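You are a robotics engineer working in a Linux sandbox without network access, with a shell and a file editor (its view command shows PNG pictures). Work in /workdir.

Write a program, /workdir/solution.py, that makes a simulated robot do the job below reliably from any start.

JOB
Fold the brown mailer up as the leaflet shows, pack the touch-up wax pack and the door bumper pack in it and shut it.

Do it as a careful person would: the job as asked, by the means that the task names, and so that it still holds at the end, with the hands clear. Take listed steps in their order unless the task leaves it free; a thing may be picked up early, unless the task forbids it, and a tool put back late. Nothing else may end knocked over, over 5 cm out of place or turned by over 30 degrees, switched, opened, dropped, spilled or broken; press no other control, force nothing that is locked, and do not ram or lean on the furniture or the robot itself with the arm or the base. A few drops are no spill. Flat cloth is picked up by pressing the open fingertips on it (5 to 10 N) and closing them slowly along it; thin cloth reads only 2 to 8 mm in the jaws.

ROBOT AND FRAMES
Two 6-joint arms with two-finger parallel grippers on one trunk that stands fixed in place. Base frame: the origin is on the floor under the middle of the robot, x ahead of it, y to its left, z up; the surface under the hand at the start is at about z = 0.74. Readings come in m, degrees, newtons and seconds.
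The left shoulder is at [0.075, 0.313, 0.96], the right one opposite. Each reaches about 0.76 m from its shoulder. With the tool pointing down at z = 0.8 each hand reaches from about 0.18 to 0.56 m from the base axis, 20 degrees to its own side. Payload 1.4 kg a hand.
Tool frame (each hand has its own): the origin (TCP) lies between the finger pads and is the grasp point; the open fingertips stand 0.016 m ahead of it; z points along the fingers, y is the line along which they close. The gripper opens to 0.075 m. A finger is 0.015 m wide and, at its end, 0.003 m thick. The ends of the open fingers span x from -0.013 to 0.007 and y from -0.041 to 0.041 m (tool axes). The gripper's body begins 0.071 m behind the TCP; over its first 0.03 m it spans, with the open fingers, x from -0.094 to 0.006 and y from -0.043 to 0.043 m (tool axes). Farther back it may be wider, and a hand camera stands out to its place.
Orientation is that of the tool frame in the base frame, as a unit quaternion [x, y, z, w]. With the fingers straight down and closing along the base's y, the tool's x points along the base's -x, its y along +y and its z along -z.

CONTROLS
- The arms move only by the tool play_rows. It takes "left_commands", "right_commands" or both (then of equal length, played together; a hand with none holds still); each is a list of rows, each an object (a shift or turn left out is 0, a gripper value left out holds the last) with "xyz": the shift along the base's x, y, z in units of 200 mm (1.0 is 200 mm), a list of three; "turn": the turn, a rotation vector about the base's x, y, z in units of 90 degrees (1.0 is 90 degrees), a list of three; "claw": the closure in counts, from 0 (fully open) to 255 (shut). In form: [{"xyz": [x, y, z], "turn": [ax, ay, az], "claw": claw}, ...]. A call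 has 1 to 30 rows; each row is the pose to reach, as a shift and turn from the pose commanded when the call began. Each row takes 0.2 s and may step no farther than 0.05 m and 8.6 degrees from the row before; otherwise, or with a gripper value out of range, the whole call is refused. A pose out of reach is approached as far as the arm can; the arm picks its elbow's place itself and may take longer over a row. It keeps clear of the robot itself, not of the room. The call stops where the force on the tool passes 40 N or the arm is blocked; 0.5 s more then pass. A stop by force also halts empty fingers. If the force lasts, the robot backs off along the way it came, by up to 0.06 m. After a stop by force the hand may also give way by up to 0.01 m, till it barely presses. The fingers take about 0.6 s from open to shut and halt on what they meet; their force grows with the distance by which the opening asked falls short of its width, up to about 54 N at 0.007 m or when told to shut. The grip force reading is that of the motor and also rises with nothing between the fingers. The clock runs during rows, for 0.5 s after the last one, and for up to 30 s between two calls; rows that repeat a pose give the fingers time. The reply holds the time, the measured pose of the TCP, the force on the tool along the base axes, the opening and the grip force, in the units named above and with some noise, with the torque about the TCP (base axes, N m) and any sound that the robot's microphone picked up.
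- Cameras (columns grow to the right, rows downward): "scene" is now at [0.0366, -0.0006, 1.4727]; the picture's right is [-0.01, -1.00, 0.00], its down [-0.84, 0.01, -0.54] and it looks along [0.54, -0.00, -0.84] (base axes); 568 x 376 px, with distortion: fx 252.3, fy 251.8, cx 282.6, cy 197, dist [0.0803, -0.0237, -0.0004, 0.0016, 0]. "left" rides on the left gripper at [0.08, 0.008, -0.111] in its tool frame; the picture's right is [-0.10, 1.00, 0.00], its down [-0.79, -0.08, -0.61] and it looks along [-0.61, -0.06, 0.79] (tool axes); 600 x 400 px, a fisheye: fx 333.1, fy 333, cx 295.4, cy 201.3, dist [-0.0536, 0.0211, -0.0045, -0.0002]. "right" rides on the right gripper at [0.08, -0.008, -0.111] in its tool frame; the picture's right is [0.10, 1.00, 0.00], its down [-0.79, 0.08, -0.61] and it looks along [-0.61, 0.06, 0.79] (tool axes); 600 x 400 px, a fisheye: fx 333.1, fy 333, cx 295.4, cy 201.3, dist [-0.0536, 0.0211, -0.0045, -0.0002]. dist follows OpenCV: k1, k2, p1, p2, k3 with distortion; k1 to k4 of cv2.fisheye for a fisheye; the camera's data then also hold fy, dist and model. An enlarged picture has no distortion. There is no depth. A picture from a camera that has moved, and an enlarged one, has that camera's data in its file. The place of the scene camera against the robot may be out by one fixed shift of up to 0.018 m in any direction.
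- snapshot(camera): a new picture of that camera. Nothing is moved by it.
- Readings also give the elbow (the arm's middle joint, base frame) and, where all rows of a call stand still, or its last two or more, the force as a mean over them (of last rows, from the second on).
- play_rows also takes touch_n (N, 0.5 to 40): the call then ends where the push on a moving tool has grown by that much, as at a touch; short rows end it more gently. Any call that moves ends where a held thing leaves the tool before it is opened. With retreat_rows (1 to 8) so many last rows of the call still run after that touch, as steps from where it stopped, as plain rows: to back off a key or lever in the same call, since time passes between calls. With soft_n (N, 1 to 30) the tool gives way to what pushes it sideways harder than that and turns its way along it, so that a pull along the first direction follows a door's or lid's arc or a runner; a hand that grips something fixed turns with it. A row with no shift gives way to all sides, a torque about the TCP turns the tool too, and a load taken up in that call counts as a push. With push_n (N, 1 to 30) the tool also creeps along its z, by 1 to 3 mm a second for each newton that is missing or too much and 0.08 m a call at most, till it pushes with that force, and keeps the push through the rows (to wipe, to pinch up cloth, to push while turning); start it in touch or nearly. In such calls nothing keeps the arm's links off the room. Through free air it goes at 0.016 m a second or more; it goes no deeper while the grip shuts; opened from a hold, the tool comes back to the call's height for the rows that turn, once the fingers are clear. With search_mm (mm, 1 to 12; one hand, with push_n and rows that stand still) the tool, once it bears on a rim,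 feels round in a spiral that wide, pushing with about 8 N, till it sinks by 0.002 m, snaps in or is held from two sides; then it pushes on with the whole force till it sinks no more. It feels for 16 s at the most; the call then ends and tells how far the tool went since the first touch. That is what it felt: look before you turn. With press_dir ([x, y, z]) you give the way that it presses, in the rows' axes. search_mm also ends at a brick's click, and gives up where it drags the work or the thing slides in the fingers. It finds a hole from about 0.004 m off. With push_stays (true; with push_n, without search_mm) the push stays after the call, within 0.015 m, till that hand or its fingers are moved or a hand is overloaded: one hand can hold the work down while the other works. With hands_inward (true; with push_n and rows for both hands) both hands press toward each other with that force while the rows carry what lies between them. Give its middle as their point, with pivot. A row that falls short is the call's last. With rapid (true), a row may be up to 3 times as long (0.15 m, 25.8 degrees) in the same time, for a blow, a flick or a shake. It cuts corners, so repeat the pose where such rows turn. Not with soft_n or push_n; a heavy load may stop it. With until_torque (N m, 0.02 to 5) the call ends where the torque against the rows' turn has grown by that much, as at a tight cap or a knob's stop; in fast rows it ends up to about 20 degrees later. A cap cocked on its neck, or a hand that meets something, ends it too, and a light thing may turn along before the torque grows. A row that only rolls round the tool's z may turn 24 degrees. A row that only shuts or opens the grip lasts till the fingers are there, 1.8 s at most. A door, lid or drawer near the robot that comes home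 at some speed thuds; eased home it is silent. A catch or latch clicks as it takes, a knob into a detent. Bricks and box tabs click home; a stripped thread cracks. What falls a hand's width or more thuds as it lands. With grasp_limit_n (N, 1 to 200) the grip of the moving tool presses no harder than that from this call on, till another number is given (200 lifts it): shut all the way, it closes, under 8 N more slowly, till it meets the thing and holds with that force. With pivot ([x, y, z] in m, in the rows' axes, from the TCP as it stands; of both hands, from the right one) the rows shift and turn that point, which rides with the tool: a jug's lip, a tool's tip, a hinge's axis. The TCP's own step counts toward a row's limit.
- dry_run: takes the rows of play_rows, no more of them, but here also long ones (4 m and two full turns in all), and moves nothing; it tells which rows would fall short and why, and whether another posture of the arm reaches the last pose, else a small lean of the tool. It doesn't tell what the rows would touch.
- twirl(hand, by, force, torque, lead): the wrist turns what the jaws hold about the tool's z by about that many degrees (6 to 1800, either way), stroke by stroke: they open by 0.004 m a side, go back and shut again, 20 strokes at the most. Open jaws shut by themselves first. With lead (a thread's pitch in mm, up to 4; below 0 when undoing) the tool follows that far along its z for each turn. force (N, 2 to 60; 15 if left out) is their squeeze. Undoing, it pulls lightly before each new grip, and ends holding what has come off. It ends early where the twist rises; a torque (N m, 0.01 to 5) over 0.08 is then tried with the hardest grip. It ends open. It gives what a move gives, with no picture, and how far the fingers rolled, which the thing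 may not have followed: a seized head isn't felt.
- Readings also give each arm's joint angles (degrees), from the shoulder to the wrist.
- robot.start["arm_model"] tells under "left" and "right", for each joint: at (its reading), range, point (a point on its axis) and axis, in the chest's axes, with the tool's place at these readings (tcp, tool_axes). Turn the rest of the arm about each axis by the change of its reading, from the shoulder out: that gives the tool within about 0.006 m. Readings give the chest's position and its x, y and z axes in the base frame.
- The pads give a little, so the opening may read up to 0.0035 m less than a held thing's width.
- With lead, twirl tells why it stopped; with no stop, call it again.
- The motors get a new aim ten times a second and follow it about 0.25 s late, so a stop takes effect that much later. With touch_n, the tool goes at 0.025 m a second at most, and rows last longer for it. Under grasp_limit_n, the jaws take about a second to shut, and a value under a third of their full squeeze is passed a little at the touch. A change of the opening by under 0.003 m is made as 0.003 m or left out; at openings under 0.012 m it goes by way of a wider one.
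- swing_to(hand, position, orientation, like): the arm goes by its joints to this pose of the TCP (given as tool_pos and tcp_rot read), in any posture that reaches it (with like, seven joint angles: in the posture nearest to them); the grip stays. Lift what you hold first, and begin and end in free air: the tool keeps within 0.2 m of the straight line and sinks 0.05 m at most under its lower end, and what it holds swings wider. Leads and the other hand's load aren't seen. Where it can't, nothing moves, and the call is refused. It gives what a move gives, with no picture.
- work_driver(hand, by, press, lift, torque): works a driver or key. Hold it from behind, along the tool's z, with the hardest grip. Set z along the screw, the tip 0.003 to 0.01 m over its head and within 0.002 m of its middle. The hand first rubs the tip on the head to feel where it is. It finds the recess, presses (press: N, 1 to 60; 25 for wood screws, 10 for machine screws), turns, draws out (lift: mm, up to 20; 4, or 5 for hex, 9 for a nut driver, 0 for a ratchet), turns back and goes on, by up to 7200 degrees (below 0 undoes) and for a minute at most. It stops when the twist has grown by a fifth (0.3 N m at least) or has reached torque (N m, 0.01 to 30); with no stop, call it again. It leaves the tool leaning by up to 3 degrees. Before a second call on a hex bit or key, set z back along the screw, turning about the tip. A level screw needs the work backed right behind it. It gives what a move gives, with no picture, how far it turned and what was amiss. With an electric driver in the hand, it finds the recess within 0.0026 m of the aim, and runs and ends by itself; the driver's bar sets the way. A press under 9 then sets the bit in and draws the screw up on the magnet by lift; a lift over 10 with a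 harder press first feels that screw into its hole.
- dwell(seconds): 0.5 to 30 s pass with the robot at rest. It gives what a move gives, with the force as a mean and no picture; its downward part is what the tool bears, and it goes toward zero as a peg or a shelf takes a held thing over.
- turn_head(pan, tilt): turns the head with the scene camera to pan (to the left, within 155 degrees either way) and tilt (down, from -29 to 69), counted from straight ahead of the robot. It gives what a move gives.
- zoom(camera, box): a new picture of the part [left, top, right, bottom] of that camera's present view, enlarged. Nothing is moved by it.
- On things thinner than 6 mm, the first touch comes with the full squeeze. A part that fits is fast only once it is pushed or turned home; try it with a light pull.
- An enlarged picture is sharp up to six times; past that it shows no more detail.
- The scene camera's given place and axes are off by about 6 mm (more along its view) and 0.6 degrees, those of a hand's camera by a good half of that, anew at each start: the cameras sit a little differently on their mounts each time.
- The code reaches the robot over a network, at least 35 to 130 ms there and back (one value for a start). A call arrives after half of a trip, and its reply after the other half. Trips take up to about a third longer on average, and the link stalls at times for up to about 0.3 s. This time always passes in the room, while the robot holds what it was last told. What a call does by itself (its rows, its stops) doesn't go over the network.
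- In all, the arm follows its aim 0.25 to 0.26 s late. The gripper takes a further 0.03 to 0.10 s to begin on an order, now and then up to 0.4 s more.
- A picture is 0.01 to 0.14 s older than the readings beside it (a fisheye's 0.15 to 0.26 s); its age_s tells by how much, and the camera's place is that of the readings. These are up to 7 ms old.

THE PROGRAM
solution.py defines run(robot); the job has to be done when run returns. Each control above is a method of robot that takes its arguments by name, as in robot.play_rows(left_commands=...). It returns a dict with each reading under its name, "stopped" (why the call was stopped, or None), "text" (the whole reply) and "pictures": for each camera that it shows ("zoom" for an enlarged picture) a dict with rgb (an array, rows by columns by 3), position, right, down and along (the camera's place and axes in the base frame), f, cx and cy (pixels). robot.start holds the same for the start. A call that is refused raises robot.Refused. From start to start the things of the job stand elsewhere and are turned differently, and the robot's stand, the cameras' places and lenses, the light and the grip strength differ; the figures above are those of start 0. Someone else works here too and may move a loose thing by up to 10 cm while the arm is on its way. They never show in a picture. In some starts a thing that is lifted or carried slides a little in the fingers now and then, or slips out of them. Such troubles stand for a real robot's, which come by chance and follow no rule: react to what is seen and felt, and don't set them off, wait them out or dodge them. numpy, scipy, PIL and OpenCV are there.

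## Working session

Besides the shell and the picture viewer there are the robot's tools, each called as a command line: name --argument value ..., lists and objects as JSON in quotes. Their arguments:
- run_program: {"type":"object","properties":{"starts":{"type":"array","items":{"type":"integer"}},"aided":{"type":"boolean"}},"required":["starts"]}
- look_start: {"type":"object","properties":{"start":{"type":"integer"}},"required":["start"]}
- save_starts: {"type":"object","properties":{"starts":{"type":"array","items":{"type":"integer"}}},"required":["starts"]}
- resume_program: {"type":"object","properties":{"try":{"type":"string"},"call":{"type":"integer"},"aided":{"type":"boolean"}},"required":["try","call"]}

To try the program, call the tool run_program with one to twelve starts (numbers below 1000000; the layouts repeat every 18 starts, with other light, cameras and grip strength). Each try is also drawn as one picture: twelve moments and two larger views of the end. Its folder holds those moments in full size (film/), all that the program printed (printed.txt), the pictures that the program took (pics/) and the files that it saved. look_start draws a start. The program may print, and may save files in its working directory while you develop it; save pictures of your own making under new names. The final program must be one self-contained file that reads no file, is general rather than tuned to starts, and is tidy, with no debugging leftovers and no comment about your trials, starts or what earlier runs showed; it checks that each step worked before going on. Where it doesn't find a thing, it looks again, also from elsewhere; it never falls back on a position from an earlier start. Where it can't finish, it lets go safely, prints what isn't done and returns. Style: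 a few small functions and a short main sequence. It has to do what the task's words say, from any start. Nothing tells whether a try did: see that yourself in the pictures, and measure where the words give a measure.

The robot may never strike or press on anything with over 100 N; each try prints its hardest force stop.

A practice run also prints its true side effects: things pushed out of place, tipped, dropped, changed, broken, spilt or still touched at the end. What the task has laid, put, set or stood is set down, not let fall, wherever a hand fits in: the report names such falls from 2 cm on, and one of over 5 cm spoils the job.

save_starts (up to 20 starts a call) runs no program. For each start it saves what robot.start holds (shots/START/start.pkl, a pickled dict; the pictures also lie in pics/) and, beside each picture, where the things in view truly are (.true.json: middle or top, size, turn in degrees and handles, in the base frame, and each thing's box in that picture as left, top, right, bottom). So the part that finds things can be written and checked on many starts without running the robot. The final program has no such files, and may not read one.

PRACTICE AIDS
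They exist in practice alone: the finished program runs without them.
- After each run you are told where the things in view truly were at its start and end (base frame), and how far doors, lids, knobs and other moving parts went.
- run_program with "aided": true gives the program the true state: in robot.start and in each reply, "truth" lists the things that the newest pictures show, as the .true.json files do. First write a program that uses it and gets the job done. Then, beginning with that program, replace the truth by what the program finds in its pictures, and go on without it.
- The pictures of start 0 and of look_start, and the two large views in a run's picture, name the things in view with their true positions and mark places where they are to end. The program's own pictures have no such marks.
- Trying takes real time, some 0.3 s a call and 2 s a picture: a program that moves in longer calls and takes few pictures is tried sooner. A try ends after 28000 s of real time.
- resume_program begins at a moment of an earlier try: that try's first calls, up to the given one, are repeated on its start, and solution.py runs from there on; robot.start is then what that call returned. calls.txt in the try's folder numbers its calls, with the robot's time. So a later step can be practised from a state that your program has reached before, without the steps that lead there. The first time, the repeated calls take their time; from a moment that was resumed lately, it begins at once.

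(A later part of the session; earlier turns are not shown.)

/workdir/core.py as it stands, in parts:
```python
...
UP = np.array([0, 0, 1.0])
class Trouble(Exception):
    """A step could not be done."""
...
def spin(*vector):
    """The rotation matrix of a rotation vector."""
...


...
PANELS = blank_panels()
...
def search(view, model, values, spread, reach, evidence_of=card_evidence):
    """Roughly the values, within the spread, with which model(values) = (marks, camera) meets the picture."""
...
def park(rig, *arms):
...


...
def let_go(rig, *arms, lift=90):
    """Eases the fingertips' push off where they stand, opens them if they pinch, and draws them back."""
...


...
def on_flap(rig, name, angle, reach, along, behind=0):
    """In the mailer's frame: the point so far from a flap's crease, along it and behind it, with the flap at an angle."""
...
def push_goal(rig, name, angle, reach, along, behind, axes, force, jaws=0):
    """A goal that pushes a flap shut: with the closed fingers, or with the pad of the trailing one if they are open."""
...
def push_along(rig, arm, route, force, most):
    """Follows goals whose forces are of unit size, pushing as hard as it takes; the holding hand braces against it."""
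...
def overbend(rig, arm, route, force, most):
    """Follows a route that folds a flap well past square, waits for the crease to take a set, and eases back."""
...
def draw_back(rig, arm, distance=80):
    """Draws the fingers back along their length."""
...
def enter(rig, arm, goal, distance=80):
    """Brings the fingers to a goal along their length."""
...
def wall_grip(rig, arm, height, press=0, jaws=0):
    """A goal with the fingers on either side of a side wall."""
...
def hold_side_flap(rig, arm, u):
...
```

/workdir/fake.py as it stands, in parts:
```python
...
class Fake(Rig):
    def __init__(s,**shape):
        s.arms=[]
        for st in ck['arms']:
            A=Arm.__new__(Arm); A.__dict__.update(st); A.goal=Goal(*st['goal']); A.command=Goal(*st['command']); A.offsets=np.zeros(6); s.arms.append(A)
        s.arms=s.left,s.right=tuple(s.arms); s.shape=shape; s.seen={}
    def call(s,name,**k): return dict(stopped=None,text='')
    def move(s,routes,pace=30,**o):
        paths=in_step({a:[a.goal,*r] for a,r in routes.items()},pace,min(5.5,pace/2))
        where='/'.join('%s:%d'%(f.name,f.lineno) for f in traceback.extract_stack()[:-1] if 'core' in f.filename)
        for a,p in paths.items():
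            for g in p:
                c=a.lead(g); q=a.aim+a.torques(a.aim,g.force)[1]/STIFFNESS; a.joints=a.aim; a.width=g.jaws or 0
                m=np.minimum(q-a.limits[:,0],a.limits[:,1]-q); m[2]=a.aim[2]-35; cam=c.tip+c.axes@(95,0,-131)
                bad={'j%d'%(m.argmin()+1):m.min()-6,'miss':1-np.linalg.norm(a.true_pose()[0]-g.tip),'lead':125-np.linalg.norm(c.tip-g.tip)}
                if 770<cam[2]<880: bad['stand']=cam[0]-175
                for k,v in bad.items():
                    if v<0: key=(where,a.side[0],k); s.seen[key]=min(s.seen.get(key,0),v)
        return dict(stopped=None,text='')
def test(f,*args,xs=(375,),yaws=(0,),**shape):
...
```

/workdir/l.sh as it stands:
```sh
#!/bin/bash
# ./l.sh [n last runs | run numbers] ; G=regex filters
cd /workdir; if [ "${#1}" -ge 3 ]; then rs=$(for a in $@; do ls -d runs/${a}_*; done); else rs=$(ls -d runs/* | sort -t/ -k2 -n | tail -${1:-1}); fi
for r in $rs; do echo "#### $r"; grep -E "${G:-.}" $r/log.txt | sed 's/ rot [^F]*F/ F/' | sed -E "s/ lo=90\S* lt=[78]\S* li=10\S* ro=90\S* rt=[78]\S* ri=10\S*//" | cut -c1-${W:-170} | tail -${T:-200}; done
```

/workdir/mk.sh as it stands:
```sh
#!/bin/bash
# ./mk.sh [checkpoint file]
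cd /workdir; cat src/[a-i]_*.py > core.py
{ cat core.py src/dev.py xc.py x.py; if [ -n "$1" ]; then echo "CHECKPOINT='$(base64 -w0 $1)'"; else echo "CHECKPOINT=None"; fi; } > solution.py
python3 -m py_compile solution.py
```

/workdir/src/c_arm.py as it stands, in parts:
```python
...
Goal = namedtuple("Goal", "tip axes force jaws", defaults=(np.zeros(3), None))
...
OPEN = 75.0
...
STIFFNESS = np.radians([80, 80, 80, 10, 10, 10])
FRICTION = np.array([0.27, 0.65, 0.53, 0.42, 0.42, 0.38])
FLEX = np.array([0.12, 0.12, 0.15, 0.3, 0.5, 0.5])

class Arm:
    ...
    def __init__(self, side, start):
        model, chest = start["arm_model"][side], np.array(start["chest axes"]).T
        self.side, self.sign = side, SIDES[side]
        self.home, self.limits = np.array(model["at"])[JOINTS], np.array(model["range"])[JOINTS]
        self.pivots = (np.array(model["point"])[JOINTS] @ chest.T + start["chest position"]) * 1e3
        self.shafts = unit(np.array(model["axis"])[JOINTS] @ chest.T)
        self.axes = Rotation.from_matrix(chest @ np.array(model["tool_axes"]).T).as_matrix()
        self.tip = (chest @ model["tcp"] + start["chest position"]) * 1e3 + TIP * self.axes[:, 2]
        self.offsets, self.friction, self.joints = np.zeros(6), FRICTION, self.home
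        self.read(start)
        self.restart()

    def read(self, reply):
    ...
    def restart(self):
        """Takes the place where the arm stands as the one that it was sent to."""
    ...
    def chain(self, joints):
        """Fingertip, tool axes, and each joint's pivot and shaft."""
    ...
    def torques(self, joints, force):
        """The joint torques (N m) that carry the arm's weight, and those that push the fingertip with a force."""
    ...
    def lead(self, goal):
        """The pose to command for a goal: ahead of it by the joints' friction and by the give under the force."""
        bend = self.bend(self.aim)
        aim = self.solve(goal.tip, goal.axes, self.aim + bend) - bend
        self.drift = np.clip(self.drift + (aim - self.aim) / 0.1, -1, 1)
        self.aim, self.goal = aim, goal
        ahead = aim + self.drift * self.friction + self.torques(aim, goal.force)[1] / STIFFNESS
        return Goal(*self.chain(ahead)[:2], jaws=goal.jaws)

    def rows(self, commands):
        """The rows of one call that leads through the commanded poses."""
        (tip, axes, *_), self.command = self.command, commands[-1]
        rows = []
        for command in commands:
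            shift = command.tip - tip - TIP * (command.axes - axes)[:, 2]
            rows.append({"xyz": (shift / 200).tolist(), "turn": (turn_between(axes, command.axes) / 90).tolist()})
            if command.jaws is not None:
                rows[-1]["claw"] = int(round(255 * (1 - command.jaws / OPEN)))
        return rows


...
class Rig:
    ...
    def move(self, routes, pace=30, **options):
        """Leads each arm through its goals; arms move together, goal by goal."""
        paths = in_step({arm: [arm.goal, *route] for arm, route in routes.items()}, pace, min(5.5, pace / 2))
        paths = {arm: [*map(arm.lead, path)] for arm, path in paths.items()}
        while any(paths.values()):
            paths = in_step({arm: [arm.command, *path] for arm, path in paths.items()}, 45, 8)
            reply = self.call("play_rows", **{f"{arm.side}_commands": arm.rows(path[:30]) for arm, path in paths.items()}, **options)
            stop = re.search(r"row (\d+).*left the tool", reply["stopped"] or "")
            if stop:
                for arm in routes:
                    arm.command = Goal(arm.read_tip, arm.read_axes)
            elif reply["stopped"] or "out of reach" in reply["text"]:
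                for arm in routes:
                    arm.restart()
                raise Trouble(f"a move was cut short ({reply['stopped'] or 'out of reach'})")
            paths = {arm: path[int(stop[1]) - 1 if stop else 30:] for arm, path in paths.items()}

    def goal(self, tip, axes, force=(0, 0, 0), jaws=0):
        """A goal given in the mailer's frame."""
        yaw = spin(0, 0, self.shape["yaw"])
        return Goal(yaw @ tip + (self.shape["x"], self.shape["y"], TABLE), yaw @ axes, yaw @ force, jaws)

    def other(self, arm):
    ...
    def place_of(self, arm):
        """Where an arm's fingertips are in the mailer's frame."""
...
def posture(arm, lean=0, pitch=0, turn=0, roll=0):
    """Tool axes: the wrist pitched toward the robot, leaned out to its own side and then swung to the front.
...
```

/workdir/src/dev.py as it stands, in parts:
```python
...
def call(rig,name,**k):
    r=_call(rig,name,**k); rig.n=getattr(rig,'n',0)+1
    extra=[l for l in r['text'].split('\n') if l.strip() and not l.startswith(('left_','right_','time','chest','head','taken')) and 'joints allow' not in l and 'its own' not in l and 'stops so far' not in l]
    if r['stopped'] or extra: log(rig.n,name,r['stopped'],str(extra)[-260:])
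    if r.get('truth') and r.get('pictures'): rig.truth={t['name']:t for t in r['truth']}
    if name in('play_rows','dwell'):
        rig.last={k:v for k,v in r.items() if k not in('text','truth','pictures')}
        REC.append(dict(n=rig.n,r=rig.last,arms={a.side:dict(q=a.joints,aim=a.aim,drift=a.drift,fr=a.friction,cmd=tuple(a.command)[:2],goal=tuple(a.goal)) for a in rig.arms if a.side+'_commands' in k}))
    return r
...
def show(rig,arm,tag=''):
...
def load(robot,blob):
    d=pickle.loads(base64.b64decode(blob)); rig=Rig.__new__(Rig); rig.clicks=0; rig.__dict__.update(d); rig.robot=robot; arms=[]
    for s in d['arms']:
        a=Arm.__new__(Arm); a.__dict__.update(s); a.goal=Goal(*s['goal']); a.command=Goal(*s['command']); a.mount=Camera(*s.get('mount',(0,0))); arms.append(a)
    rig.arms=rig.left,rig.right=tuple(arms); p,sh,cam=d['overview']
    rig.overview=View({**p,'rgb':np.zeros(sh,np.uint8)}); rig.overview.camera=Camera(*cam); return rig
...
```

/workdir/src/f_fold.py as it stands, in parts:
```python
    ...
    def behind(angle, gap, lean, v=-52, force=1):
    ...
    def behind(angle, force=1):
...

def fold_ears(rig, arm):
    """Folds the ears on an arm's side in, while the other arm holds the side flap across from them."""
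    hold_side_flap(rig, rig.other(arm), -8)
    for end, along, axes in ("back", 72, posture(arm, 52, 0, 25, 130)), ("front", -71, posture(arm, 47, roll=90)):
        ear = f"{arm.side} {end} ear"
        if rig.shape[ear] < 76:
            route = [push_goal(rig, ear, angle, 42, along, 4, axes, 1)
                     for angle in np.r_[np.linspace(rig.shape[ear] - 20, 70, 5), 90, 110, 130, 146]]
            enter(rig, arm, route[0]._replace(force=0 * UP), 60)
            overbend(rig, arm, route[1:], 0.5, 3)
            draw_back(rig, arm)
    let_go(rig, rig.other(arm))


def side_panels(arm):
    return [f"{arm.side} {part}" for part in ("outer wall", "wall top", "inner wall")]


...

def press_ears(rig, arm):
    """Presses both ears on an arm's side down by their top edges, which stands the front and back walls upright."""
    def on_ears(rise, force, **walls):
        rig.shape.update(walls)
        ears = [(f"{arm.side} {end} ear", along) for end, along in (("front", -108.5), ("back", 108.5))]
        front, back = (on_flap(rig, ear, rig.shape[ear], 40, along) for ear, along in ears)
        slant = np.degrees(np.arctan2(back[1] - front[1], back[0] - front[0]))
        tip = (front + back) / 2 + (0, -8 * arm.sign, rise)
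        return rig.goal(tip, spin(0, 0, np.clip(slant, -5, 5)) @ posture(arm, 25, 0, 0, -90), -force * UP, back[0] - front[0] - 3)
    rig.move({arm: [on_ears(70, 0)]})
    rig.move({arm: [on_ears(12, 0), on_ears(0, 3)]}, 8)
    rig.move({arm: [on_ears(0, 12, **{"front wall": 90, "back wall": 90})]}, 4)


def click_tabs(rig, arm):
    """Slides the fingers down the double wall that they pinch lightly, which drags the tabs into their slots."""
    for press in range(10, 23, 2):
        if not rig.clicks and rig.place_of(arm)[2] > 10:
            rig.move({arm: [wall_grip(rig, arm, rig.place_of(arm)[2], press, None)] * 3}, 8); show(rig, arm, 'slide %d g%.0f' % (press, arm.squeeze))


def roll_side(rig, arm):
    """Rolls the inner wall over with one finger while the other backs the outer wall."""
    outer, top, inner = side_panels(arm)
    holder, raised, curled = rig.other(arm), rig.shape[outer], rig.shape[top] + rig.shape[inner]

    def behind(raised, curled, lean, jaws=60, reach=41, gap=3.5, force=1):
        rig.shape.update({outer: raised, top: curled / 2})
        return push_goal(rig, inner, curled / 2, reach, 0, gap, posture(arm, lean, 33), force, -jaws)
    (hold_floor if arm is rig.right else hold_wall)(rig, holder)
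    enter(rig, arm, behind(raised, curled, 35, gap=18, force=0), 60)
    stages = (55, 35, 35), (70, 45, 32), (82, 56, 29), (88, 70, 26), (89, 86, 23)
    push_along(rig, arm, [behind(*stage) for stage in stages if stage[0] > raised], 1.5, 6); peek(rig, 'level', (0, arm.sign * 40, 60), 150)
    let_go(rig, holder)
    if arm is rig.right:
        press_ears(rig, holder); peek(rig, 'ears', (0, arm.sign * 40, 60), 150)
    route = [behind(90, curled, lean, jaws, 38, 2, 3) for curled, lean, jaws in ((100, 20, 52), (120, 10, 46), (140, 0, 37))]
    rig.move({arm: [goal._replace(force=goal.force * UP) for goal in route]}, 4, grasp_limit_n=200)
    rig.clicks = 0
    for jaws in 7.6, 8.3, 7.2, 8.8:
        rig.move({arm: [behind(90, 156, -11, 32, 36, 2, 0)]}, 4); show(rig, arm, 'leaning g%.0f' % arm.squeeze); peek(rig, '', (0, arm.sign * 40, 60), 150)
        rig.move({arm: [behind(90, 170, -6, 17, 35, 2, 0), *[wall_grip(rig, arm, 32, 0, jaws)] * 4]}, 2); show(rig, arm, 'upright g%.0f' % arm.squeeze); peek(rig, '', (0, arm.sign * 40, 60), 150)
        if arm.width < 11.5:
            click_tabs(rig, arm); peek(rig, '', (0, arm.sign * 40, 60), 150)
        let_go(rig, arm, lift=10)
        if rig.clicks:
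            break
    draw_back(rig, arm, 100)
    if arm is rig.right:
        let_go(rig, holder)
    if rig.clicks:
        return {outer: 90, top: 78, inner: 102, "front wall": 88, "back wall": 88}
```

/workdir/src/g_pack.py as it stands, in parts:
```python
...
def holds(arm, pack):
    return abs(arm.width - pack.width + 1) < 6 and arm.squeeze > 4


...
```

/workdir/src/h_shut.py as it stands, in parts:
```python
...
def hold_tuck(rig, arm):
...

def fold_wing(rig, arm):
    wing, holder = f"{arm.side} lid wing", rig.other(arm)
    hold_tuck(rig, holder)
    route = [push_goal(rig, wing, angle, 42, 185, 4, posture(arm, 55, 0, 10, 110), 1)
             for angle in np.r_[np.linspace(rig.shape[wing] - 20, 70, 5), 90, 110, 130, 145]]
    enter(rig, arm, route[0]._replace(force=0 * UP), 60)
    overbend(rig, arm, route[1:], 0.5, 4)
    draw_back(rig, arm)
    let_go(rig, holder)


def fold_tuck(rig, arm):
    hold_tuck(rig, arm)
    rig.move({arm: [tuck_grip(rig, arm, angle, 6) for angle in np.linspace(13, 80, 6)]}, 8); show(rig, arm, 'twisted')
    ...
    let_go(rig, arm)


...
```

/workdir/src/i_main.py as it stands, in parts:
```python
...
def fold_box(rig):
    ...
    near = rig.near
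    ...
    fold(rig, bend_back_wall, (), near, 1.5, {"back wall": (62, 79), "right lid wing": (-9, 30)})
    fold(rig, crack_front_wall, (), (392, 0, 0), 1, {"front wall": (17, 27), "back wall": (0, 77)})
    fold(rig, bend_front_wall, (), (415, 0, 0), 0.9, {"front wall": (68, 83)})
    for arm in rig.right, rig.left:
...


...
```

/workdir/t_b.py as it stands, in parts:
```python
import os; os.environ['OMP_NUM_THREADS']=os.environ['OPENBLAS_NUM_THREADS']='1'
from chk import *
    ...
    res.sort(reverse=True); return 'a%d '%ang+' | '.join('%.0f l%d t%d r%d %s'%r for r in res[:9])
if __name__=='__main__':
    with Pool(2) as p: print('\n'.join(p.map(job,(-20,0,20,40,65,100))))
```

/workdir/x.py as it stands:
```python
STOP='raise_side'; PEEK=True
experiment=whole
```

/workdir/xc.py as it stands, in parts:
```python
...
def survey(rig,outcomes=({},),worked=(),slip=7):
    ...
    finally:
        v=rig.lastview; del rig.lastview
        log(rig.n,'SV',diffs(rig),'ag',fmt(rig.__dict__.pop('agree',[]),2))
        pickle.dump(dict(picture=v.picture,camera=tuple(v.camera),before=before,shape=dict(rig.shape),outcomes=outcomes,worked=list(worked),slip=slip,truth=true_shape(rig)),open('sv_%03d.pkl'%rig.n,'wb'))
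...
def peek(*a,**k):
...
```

```bash
cd /workdir; python3 - <<'E'
p='src/c_arm.py'; s=open(p).read()
s=s.replace('''        ahead = aim + self.drift * self.friction + self.torques(aim, goal.force)[1] / STIFFNESS
        return Goal(*self.chain(ahead)[:2], jaws=goal.jaws)''','''        give = self.torques(aim, goal.force)[1] / STIFFNESS
        give *= MOST_GIVE / max(MOST_GIVE, np.linalg.norm(give @ self.chain(aim)[3]))
        return Goal(*self.chain(aim + self.drift * FRICTION + give)[:2], jaws=goal.jaws)''')
s=s.replace("self.offsets, self.friction, self.joints = np.zeros(6), FRICTION, self.home","self.offsets, self.joints, self.jaws = np.zeros(6), self.home, OPEN")
s=s.replace("FLEX = np","MOST_GIVE = 17.5\nFLEX = np")
s=s.replace('''                rows[-1]["claw"] = int(round(255 * (1 - command.jaws / OPEN)))''','''                rows[-1]["claw"], self.jaws = int(round(255 * (1 - command.jaws / OPEN))), command.jaws''')
open(p,'w').write(s)
p='src/dev.py'; s=open(p).read(); s=s.replace("fr=a.friction,",""); open(p,'w').write(s)
p='src/g_pack.py'; s=open(p).read()
s=s.replace("return abs(arm.width - pack.width + 1) < 6 and arm.squeeze > 4","return arm.jaws == 0 and abs(arm.width - pack.width + 1) < 6")
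open(p,'w').write(s)
p='src/f_fold.py'; s=open(p).read()
i=s.index('def fold_ears'); j=s.index('def side_panels')
s=s[:i]+'''def swing_flap(rig, arm, name, along, posture_at, most):
    """Pushes a small flap of an upright panel from behind till it is well past square."""
    route = [push_goal(rig, name, angle, 42, along, 4, posture_at(angle), 1)
             for angle in np.r_[np.linspace(rig.shape[name] - 18, 70, 5), 90, 110, 130, 146]]
    enter(rig, arm, route[0]._replace(force=0 * UP), 60); show(rig, arm, 'entered')
    overbend(rig, arm, route[1:], 0.5, most)
    draw_back(rig, arm)


def fold_ears(rig, arm):
    """Folds the ears on an arm's side in, while the other arm holds the side flap across from them."""
    def from_behind(angle):
        return posture(arm, 59, 0, np.clip(0.3 * angle - 9, 0, 34), 25 - angle / 6)
    hold_side_flap(rig, rig.other(arm), -8)
    for end, along, posture_at in ("back", 73, from_behind), ("front", -71, lambda _: posture(arm, 47, roll=90)):
        if rig.shape[f"{arm.side} {end} ear"] < 76:
            swing_flap(rig, arm, f"{arm.side} {end} ear", along, posture_at, 3)
    let_go(rig, rig.other(arm))


'''+s[j:]
i=s.index('def press_ears'); j=s.index('def roll_side')
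s=s[:i]+'''def press_ears(rig, arm):
    """Presses on the top edges of both ears on an arm's side and draws them together, which stands their walls upright."""
    def on_ears(rise, force, slip=0, **walls):
        rig.shape.update(walls)
        ears = [(f"{arm.side} {end} ear", along) for end, along in (("front", -112.6), ("back", 112.6))]
        front, back = (on_flap(rig, ear, rig.shape[ear], 33, along) for ear, along in ears)
        slant = np.degrees(np.arctan2(back[1] - front[1], back[0] - front[0]))
        tip, axes = (front + back) / 2 + (0, -12 * arm.sign, rise), spin(0, 0, np.clip(slant, -5, 5)) @ posture(arm, 38, 0, 0, -90)
        return rig.goal(tip, axes, -force * UP, min(OPEN, back[0] - front[0] - 4 - slip))
    rig.move({arm: [on_ears(70, 0)]})
    rig.move({arm: [on_ears(14, 0), on_ears(0, 0), on_ears(0, 12)]}, 6); show(rig, arm, 'on ears'); peek(rig, 'on ears', (0, 0, 60), 150)
    rig.move({arm: [on_ears(0, 13, 0, **{"front wall": 90, "back wall": 90})] + [on_ears(0, 13, slip) for slip in (4, 8)]}, 1.5); show(rig, arm, 'drawn')


def click_tabs(rig, arm):
    """Slides the fingers down the double wall that they pinch lightly, which drags the tabs into their slots."""
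    for press in range(8, 19, 2):
        height = rig.place_of(arm)[2]
        if not rig.clicks and press < height / 2:
            rig.move({arm: [wall_grip(rig, arm, height, press, None)] * 3}, 4); show(rig, arm, 'slide %d g%.0f' % (press, arm.squeeze))


'''+s[j:]
i=s.index('    rig.clicks = 0')
s=s[:i]+'''    rig.clicks = 0
    for jaws in 8.5, 8, 9, 7.5:
        rig.move({arm: [behind(90, 156, -11, 32, 36, 2, 0)]}, 4); show(rig, arm, 'leaning'); peek(rig, '', (0, arm.sign * 40, 60), 150)
        rig.move({arm: [behind(90, 170, -6, 17, 35, 2, 0), *[wall_grip(rig, arm, 32, 0, jaws)] * 4]}, 2); show(rig, arm, 'upright g%.0f' % arm.squeeze); peek(rig, '', (0, arm.sign * 40, 60), 150)
        if arm.width < 11.5:
            click_tabs(rig, arm); peek(rig, '', (0, arm.sign * 40, 60), 150)
        let_go(rig, arm, lift=10)
        if rig.clicks:
            break
    else:
        rig.move({arm: [goal._replace(force=0 * UP) for goal in (level + route)[::-1]]}, 8)
    draw_back(rig, arm, 100)
    if arm is rig.right:
        let_go(rig, holder)
    if rig.clicks:
        return {outer: 90, top: 78, inner: 102, "front wall": 88, "back wall": 88}
'''
s=s.replace("    push_along(rig, arm, [behind(*stage) for stage in stages if stage[0] > raised], 1.5, 6);","    level = [behind(*stage) for stage in stages if stage[0] > raised]\n    push_along(rig, arm, level, 1.5, 6);")
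open(p,'w').write(s)
p='src/h_shut.py'; s=open(p).read()
i=s.index('def fold_wing'); j=s.index('def fold_tuck')
s=s[:i]+'''def fold_wing(rig, arm):
    hold_tuck(rig, rig.other(arm))
    swing_flap(rig, arm, f"{arm.side} lid wing", 185, lambda _: posture(arm, 55, 0, 10, 110), 4)
    let_go(rig, rig.other(arm))


'''+s[j:]
open(p,'w').write(s)
p='src/i_main.py'; s=open(p).read()
s=s.replace("(392, 0, 0), 1,","(402, 0, 0), 0.9,").replace("(415, 0, 0), 0.9","(412, 0, 0), 0.9").replace("(415, 0, 0)","(408, 0, 0)")
open(p,'w').write(s)
s=open('src/dev.py').read().replace("a.goal=Goal(*s['goal']);","a.goal=Goal(*s['goal']); a.jaws=s.get('jaws',30);"); open('src/dev.py','w').write(s)
s=open('xc.py').read().replace("v=rig.lastview; del rig.lastview\n        log","v=rig.__dict__.pop('lastview',rig.overview)\n        log"); open('xc.py','w').write(s)
s=open('fake.py').read().replace("s.shape=shape;","s.shape={**dict.fromkeys(PANELS,0),**shape}; s.clicks=0;").replace("a.width=g.jaws or 0","a.width=g.jaws or 0; a.squeeze=0"); open('fake.py','w').write(s)
E
echo "STOP='stow_pack'; PEEK=True
experiment=whole" > x.py; ./mk.sh runs/080_start0/ck_247_roll_side_r.pkl
cat > t_d.py <<'E'
from fake import *
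B=dict(back_wall=76); F=dict(B,front_wall=80); E=dict(F,left_front_ear=90,right_front_ear=90,left_back_ear=85,right_back_ear=85)
test(crack_front_wall,xs=(391,413),yaws=(-5,5),**B)
for a in 'left','right': test(fold_ears,a,xs=(385,430),yaws=(-8,8),**F)
test(roll_side,'right',xs=(390,430),yaws=(-8,8),right_outer_wall=46,**E)
E
python3 t_d.py | cut -c1-220
```

```text
crack_front_wall () 391 -5 crack_front_wall:973/enter:898 l j4 -254; crack_front_wall:973/enter:898 l miss -97; crack_front_wall:973/enter:899 l j4 -384; crack_front_wall:973/enter:899 l miss -38; crack_front_wall:974 l 
crack_front_wall () 391 5 ok
crack_front_wall () 413 -5 crack_front_wall:973/enter:898 l j4 -831; crack_front_wall:973/enter:898 l miss -187; crack_front_wall:973/enter:898 l lead -59; crack_front_wall:973/enter:899 l j4 -2547; crack_front_wall:973/
crack_front_wall () 413 5 crack_front_wall:973/enter:898 l j4 -2; crack_front_wall:981/draw_back:893 l j4 -2
fold_ears ('left',) 385 -8 ok
fold_ears ('left',) 385 8 ok
fold_ears ('left',) 430 -8 fold_ears:1014/swing_flap:1002/enter:898 l j3 -2; fold_ears:1014/swing_flap:1002/enter:898 l j4 -29; fold_ears:1014/swing_flap:1002/enter:898 l miss -143; fold_ears:1014/swing_flap:1002/enter:8
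fold_ears ('left',) 430 8 ok
fold_ears ('right',) 385 -8 ok
fold_ears ('right',) 385 8 ok
fold_ears ('right',) 430 -8 ok
fold_ears ('right',) 430 8 fold_ears:1014/swing_flap:1002/enter:898 r j3 -3; fold_ears:1014/swing_flap:1002/enter:898 r j4 -326; fold_ears:1014/swing_flap:1002/enter:898 r miss -212; fold_ears:1014/swing_flap:1002/enter:
roll_side ('right',) 390 -8 ok
roll_side ('right',) 390 8 roll_side:1073/press_ears:1045 l j6 -8; roll_side:1073/press_ears:1046 l j6 -8; roll_side:1073/press_ears:1047 l j6 -10; roll_side:1089/let_go:799 l j6 -10
roll_side ('right',) 430 -8 ok
roll_side ('right',) 430 8 roll_side:1073/press_ears:1045 l j6 -7; roll_side:1073/press_ears:1046 l j6 -6; roll_side:1073/press_ears:1047 l j6 -8; roll_side:1089/let_go:799 l j6 -8
```

resume_program --try "080_start0" --call 247 --aided true

```text
start 0: the program ran to its end; ended at 638 s after 46 calls; force stops 0; side effects: none; picture: runs/082_start0/film.png
truly, at the start (base frame, m): brown mailer middle [0.442, 0.086, 0.741], turned -133.0 degrees; touch-up wax pack middle [0.494, 0.355, 0.749], turned 70.0 degrees; brown mailer inside top [0.445, 0.084, 0.743], turned -133.0 degrees; door bumper pack middle [0.508, -0.324, 0.749], turned -72.0 degrees; cabinet hinge carton middle [0.42, 0.83, 0.832], turned 180.0 degrees; black bar pull middle [0.581, 0.75, 0.825], turned -95.0 degrees; brown mailer left front ear middle [0.458, 0.229, 0.741], turned to -0.0 degrees (shut 90.0, open 0.0); cabinet face frame middle [0.082, 0.892, 0.834], turned -177.0 degrees
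truly, at the end (base frame, m): brown mailer middle [0.433, 0.001, 0.741], turned -91.0 degrees; touch-up wax pack middle [0.494, 0.355, 0.749], turned 70.0 degrees; brown mailer inside top [0.437, 0.001, 0.743], turned -91.0 degrees; door bumper pack middle [0.508, -0.324, 0.749], turned -72.0 degrees; brown mailer left lid wing middle [0.496, 0.106, 0.86], turned to -0.0 degrees (shut 90.0, open 0.0); brown mailer left inner wall middle [0.435, 0.196, 0.742], turned to 0.0 degrees (shut 90.0, open 0.0); brown mailer tuck flap middle [0.498, 0.001, 0.942], turned to 0.0 degrees (shut 90.0, open 0.0); brown mailer left front ear middle [0.401, 0.093, 0.773], turned to 87.4 degrees (shut 90.0, open 0.0); brown mailer left wall top middle [0.435, 0.161, 0.742], turned to 0.2 degrees (shut 90.0, open 0.0); brown mailer left back ear middle [0.467, 0.094, 0.773], turned to 82.8 degrees (shut 90.0, open 0.0); brown mailer left outer wall middle [0.434, 0.126, 0.742], turned to 0.1 degrees (shut 90.0, open 0.0); brown mailer right lid wing middle [0.482, -0.101, 0.86], turned to 29.7 degrees (shut 90.0, open 0.0); brown mailer lid middle [0.494, 0.001, 0.859], turned to -0.3 degrees (shut 90.0, open 0.0); brown mailer right wall top middle [0.431, -0.089, 0.805], turned to 80.1 degrees (shut 90.0, open 0.0); brown mailer right front ear middle [0.399, -0.088, 0.773], turned to 89.5 degrees (shut 90.0, open 0.0); brown mailer right outer wall middle [0.431, -0.092, 0.773], turned to 89.6 degrees (shut 90.0, open 0.0)
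truly, parts that move: brown mailer left front ear turns from 90 (shut) to 0 (open) degrees: -0 at the start, -0 to 91.3 on the way, 87.4 at the end; brown mailer right inner wall turns from 90 (shut) to 0 (open) degrees: 5.5 at the start, 5.5 to 109.2 on the way, 99.1 at the end; brown mailer left inner wall turns from 90 (shut) to 0 (open) degrees: 0 at the start, 0 to 0 on the way, 0 at the end; brown mailer right wall top turns from 90 (shut) to 0 (open) degrees: 9.8 at the start, 9.8 to 98.5 on the way, 80.1 at the end; brown mailer left wall top turns from 90 (shut) to 0 (open) degrees: 0.3 at the start, 0.2 to 0.3 on the way, 0.2 at the end; brown mailer right outer wall turns from 90 (shut) to 0 (open) degrees: 45.5 at the start, 45.5 to 94.6 on the way, 89.6 at the end; brown mailer right front ear turns from 90 (shut) to 0 (open) degrees: 88.1 at the start, 88.1 to 117.5 on the way, 89.5 at the end; brown mailer left outer wall turns from 90 (shut) to 0 (open) degrees: 0 at the start, 0 to 0.3 on the way, 0.1 at the end
```

```bash
cd /workdir; W=130 ./l.sh | grep -v " f[0-9]" | head -70
```

```text
#### runs/082_start0
== 247_roll_side_r
258 level TRUE 425 -3 0  F=78 B=74 lfe=91 rfe=118 lbe=84 rbe=110 ro=95 rt=60 ri=19 rw=30
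261 on ears l tip 1.4 81.8 62.8 err -0.9 3.4 -0.9 F 1 -0 15 w 72.4
262 on ears TRUE 426 -1 0  F=78 B=74 lfe=91 rfe=107 lbe=85 rbe=108 ro=93 rt=64 ri=16 lw=1 rw=30
263 drawn l tip -0.3 82.8 54.9 err -0.3 4.3 -2.5 F 2 1 16 w 35.2
264 ears TRUE 426 -1 0  F=91 B=87 lfe=88 rfe=90 lbe=83 rbe=90 ro=90 rt=68 ri=16 lw=1 rw=30
265 play_rows stopped in row 14 (right hand): the held thing left the tool; the commanded pose is now the measured one ['stopped i
267 leaning r tip 2.2 -80.5 39.3 err 2.2 5.3 2.3 F -1 -2 2 w 30.8
268  TRUE 428 1 1  F=91 B=86 lfe=88 rfe=90 lbe=83 rbe=90 ro=90 rt=98 ri=54 lw=1 rw=30
269 upright g12 r tip 7.2 -81.1 40.7 err 7.2 8.9 8.7 F 3 4 2 w 9.7
270  TRUE 431 9 1  F=86 B=84 lfe=88 rfe=90 lbe=83 rbe=90 ro=90 rt=69 ri=109 lw=1 rw=30
271 slide 8 g11 r tip 5.3 -83.1 39.9 err 5.3 6.9 -0.8 F 1 2 2 w 9.5
272 slide 10 g11 r tip 5.2 -83.2 39.4 err 5.2 6.8 -0.5 F -2 0 7 w 9.5
273 slide 12 g10 r tip 5.1 -83.4 38.9 err 5.1 6.6 -0.5 F -2 2 12 w 9.5
274 slide 14 g11 r tip 4.7 -83.7 38.5 err 4.7 6.3 -0.4 F -2 1 13 w 9.5
275 slide 16 g11 r tip 4.5 -84.0 37.4 err 4.5 6.0 -1.1 F -4 1 15 w 9.5
276 slide 18 g12 r tip 4.0 -84.6 34.2 err 4.0 5.4 -3.1 F -3 1 17 w 9.7
277  TRUE 430 7 1  F=86 B=84 lfe=88 rfe=90 lbe=83 rbe=90 ro=90 rt=70 ri=109 lw=1 rw=30
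279 leaning r tip -0.9 -87.1 35.4 err -0.9 -1.3 -1.6 F -3 -4 0 w 32.6
280  TRUE 430 7 1  F=86 B=84 lfe=88 rfe=90 lbe=83 rbe=90 ro=90 rt=70 ri=109 lw=1 rw=30
281 upright g9 r tip -2.9 -89.8 28.2 err -2.9 0.2 -3.8 F 2 2 0 w 9.2
282  TRUE 430 0 1  F=86 B=83 lfe=88 rfe=90 lbe=83 rbe=90 ro=90 rt=72 ri=108 lw=1 rw=30
283 slide 8 g9 r tip -3.5 -90.7 26.1 err -3.5 -0.7 -2.1 F -2 -0 9 w 9.2
284 play_rows None ['heard: click, click']
284 slide 10 g9 r tip -3.5 -90.4 25.1 err -3.5 -0.4 -1.0 F -3 0 11 w 9.2
285  TRUE 430 0 1  F=88 B=87 lfe=87 rfe=90 lbe=83 rbe=90 ro=90 rt=80 ri=100 lw=1 rw=30
289 play_rows None ['left hand out of reach, approached as far as the arm can: row 8 (row 8: joint 4 at its end (1 is at the shoul
289 SV 419 -1 0 d(-4 -4 -1.0) F=78/88 B=74/87 lfe=94/87 rfe=87. lbe=86. rbe=85/90 ro=47/90 rt=10/80 ri=0/100 L=-2. lw=0. rw=32. ag
GAVE UP a move was cut short (out of reach)
290 play_rows None ['left hand out of reach, approached as far as the arm can: row 5 (row 5: joint 4 at its end (1 is at the shoul
291 play_rows None ['left hand out of reach, approached as far as the arm can: row 5 (row 5: joint 4 at its end (1 is at the shoul
292 play_rows None ['left hand out of reach, approached as far as the arm can: row 5 (row 5: joint 4 at its end (1 is at the shoul
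```

```bash
cd /workdir; grep -m1 "^289 play" runs/082_start0/log.txt; python3 - <<'E'
import pickle,numpy as np
np.set_printoptions(precision=0,suppress=True,linewidth=200)
REC,P=pickle.load(open('runs/082_start0/rec.pkl','rb'))
for r in REC:
    if r['n'] in (263,286,287,288,289,290): print(r['n'],np.array(r['r']['left_tool_pos'])*1e3,r['r']['left_joint angles'],[(a['aim'],a['goal'][0]) for k,a in r['arms'].items() if k=='left'])
E
```

```text
289 play_rows None ['left hand out of reach, approached as far as the arm can: row 8 (row 8: joint 4 at its end (1 is at the shoulder); short by 0.004 m and 1.0 degrees)']
263 [425.  88. 808.] [12.1, 36.1, 0.0, 116.4, 14.2, 54.1, 113.5] [(array([ 12.,  36., 116.,  14.,  53., 113.]), array([419.,  77., 797.]))]
286 [428.  86. 812.] [12.1, 35.9, 0.0, 116.4, 13.3, 53.1, 113.7] []
287 [428.  86. 812.] [12.1, 35.9, 0.0, 116.4, 13.3, 53.1, 113.7] []
288 [461. 117. 940.] [4.2, 25.4, 0.0, 106.5, 30.1, 41.0, 105.5] [(array([  3.,  25., 112.,  36.,  51., 101.]), array([416., 134., 870.]))]
289 [403. 232. 983.] [-8.3, 33.1, 0.0, 75.2, 87.3, 55.0, 37.3] [(array([-25.,   4., 104.,  73.,  89., -25.]), array([270., 420., 950.]))]
290 [402. 234. 978.] [-8.3, 33.6, 0.0, 75.1, 87.4, 56.2, 37.0] [(array([-15.,  44.,  41., 115.,  57.,  29.]), array([ 405.,  276., 1041.]))]
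```

```bash
cd /workdir; python3 - <<'E'
p='src/c_arm.py'; s=open(p).read()
i=s.index('            stop = re.search'); j=s.index('    def goal(self')
s=s[:i]+'''            slipped = re.search(r"row (\\d+).*left the tool", reply["stopped"] or "")
            if slipped:
                paths = {arm: paths.get(arm, [])[int(slipped[1]) - 1:] or [arm.command] for arm in self.arms}
                for arm in self.arms:
                    arm.command = Goal(arm.read_tip, arm.read_axes)
            elif reply["stopped"] or "out of reach" in reply["text"]:
                for arm in self.arms if reply["stopped"] else routes:
                    arm.restart()
                raise Trouble(f"a move was cut short ({reply['stopped'] or 'out of reach'})")
            else:
                paths = {arm: path[30:] for arm, path in paths.items()}

'''+s[j:]
open(p,'w').write(s)
E
./mk.sh; cat > t_d.py <<'E'
import os; os.environ['OMP_NUM_THREADS']=os.environ['OPENBLAS_NUM_THREADS']='1'
from fake import *
from multiprocessing import Pool
import itertools
B=dict(back_wall=78); F=dict(B,front_wall=80); E=dict(F,left_front_ear=90,right_front_ear=90,left_back_ear=85,right_back_ear=85); X=dict(E,front_wall=88,back_wall=88)
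S={'lift':(lift_lid,(),{}),'back':(bend_back_wall,(),dict(back_wall=40)),'crack':(crack_front_wall,(),B),'front':(bend_front_wall,(),dict(B,front_wall=27)),'earsl':(fold_ears,('left',),F),'earsr':(fold_ears,('right',),F),
'raiser':(raise_side,('right',),E),'raisel':(raise_side,('left',),X),'rollr':(roll_side,('right',),dict(E,right_outer_wall=46)),'rolll':(roll_side,('left',),dict(X,left_outer_wall=46)),
'wingl':(fold_wing,('left',),X),'wingr':(fold_wing,('right',),X),'tuck':(fold_tuck,('right',),X),'shut':(shut_lid,(),dict(X,tuck_flap=46))}
def one(a):
    n,x,y,yaw=a; f,args,sh=S[n]; r=Fake(**{**dict(x=x,y=y,yaw=yaw),**{k.replace('_',' '):v for k,v in sh.items()}}); park(r)
    f(r,*[getattr(r,a) for a in args]); park(r)
    if not r.seen: return '.'
    k=min(r.seen,key=r.seen.get); return '%s%s%.0f'%(k[1],k[2][:2],max(-99,r.seen[k]))
if __name__=='__main__':
  for n in sys.argv[3:]:
    xs,yaws=eval(sys.argv[1]),eval(sys.argv[2])
    with Pool(2) as p: out=p.map(one,[(n,x,0,yaw) for x in xs for yaw in yaws])
    print(n,'yaws',yaws,' | '.join('%d: '%x+' '.join(out[i*len(yaws):(i+1)*len(yaws)]) for i,x in enumerate(xs)))
E
python3 t_d.py 375,390,405,420,435 -10,-5,0,5,10 crack front earsl earsr raiser raisel rollr rolll;  python3 t_d.py 360,375,390,405 -10,-5,0,5,10,20 wingl wingr tuck shut; python3 t_d.py 285,320,360 -9,0,9 lift back
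```

```text
crack yaws (-10, -5, 0, 5, 10) 375: lj4-99 lj4-11 . . . | 390: lj4-99 lj4-18 lj4-3 . . | 405: lj4-99 lj4-99 lj4-8 . . | 420: lj4-99 lj4-99 lj4-15 . . | 435: lj4-99 lj4-99 lj4-99 lj4-4 .
front yaws (-10, -5, 0, 5, 10) 375: . . . . . | 390: . . . . . | 405: . . . . . | 420: . . . . . | 435: . . . . .
earsl yaws (-10, -5, 0, 5, 10) 375: . . . . . | 390: . . . . . | 405: lmi-24 . . . . | 420: lj4-99 . . . . | 435: lj4-99 lj3-14 . . .
earsr yaws (-10, -5, 0, 5, 10) 375: . . . . . | 390: . . . . . | 405: . . . . rmi-26 | 420: . . . . rj4-99 | 435: . . . rj3-14 rj4-99
raiser yaws (-10, -5, 0, 5, 10) 375: . . . . . | 390: . . . . . | 405: . . . . . | 420: . . . . . | 435: . . . . .
raisel yaws (-10, -5, 0, 5, 10) 375: . . . . . | 390: . . . . . | 405: . . . . . | 420: . . . . . | 435: . . . . .
rollr yaws (-10, -5, 0, 5, 10) 375: rst-19 . . lj6-7 lj6-14 | 390: rst-0 . . lj6-6 lj6-13 | 405: . . . lj6-5 lj6-12 | 420: . . . lj6-4 lj6-12 | 435: . . . lj6-4 lj6-11
rolll yaws (-10, -5, 0, 5, 10) 375: . . . . lst-19 | 390: . . . . lst-0 | 405: . . . . . | 420: . . . . . | 435: . . . . .
wingl yaws (-10, -5, 0, 5, 10, 20) 360: . . . . rj4-1 rmi-27 | 375: . . . . rj4-5 rj4-99 | 390: . . . . rj4-10 rj4-99 | 405: . . . rj4-4 rmi-48 rj4-99
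wingr yaws (-10, -5, 0, 5, 10, 20) 360: lj4-1 . . . . rj6-9 | 375: lj4-4 . . . . rj6-10 | 390: lj4-10 . . . . rj6-10 | 405: lmi-47 lj4-4 . . . rj6-10
tuck yaws (-10, -5, 0, 5, 10, 20) 360: . . . . . rj4-18 | 375: . . . . rj4-1 rj4-99 | 390: . . . . rj4-6 rj4-99 | 405: . . . rj4-1 rmi-16 rj4-99
shut yaws (-10, -5, 0, 5, 10, 20) 360: lj4-99 lj4-99 lmi-33 lj4-4 . . | 375: lj4-99 lj4-99 lj4-99 lj4-8 lj4-0 rj4-0 | 390: lj4-99 lj4-99 lj4-99 lmi-65 lj4-4 rj3-14 | 405: lj4-99 lj4-99 lj4-99 lj4-99 lj3-10 rj4-99
lift yaws (-9, 0, 9) 285: rst-24 . . | 320: . . . | 360: lmi-41 . .
back yaws (-9, 0, 9) 285: . . lst-36 | 320: . . lst-2 | 360: . . rj4-99
```

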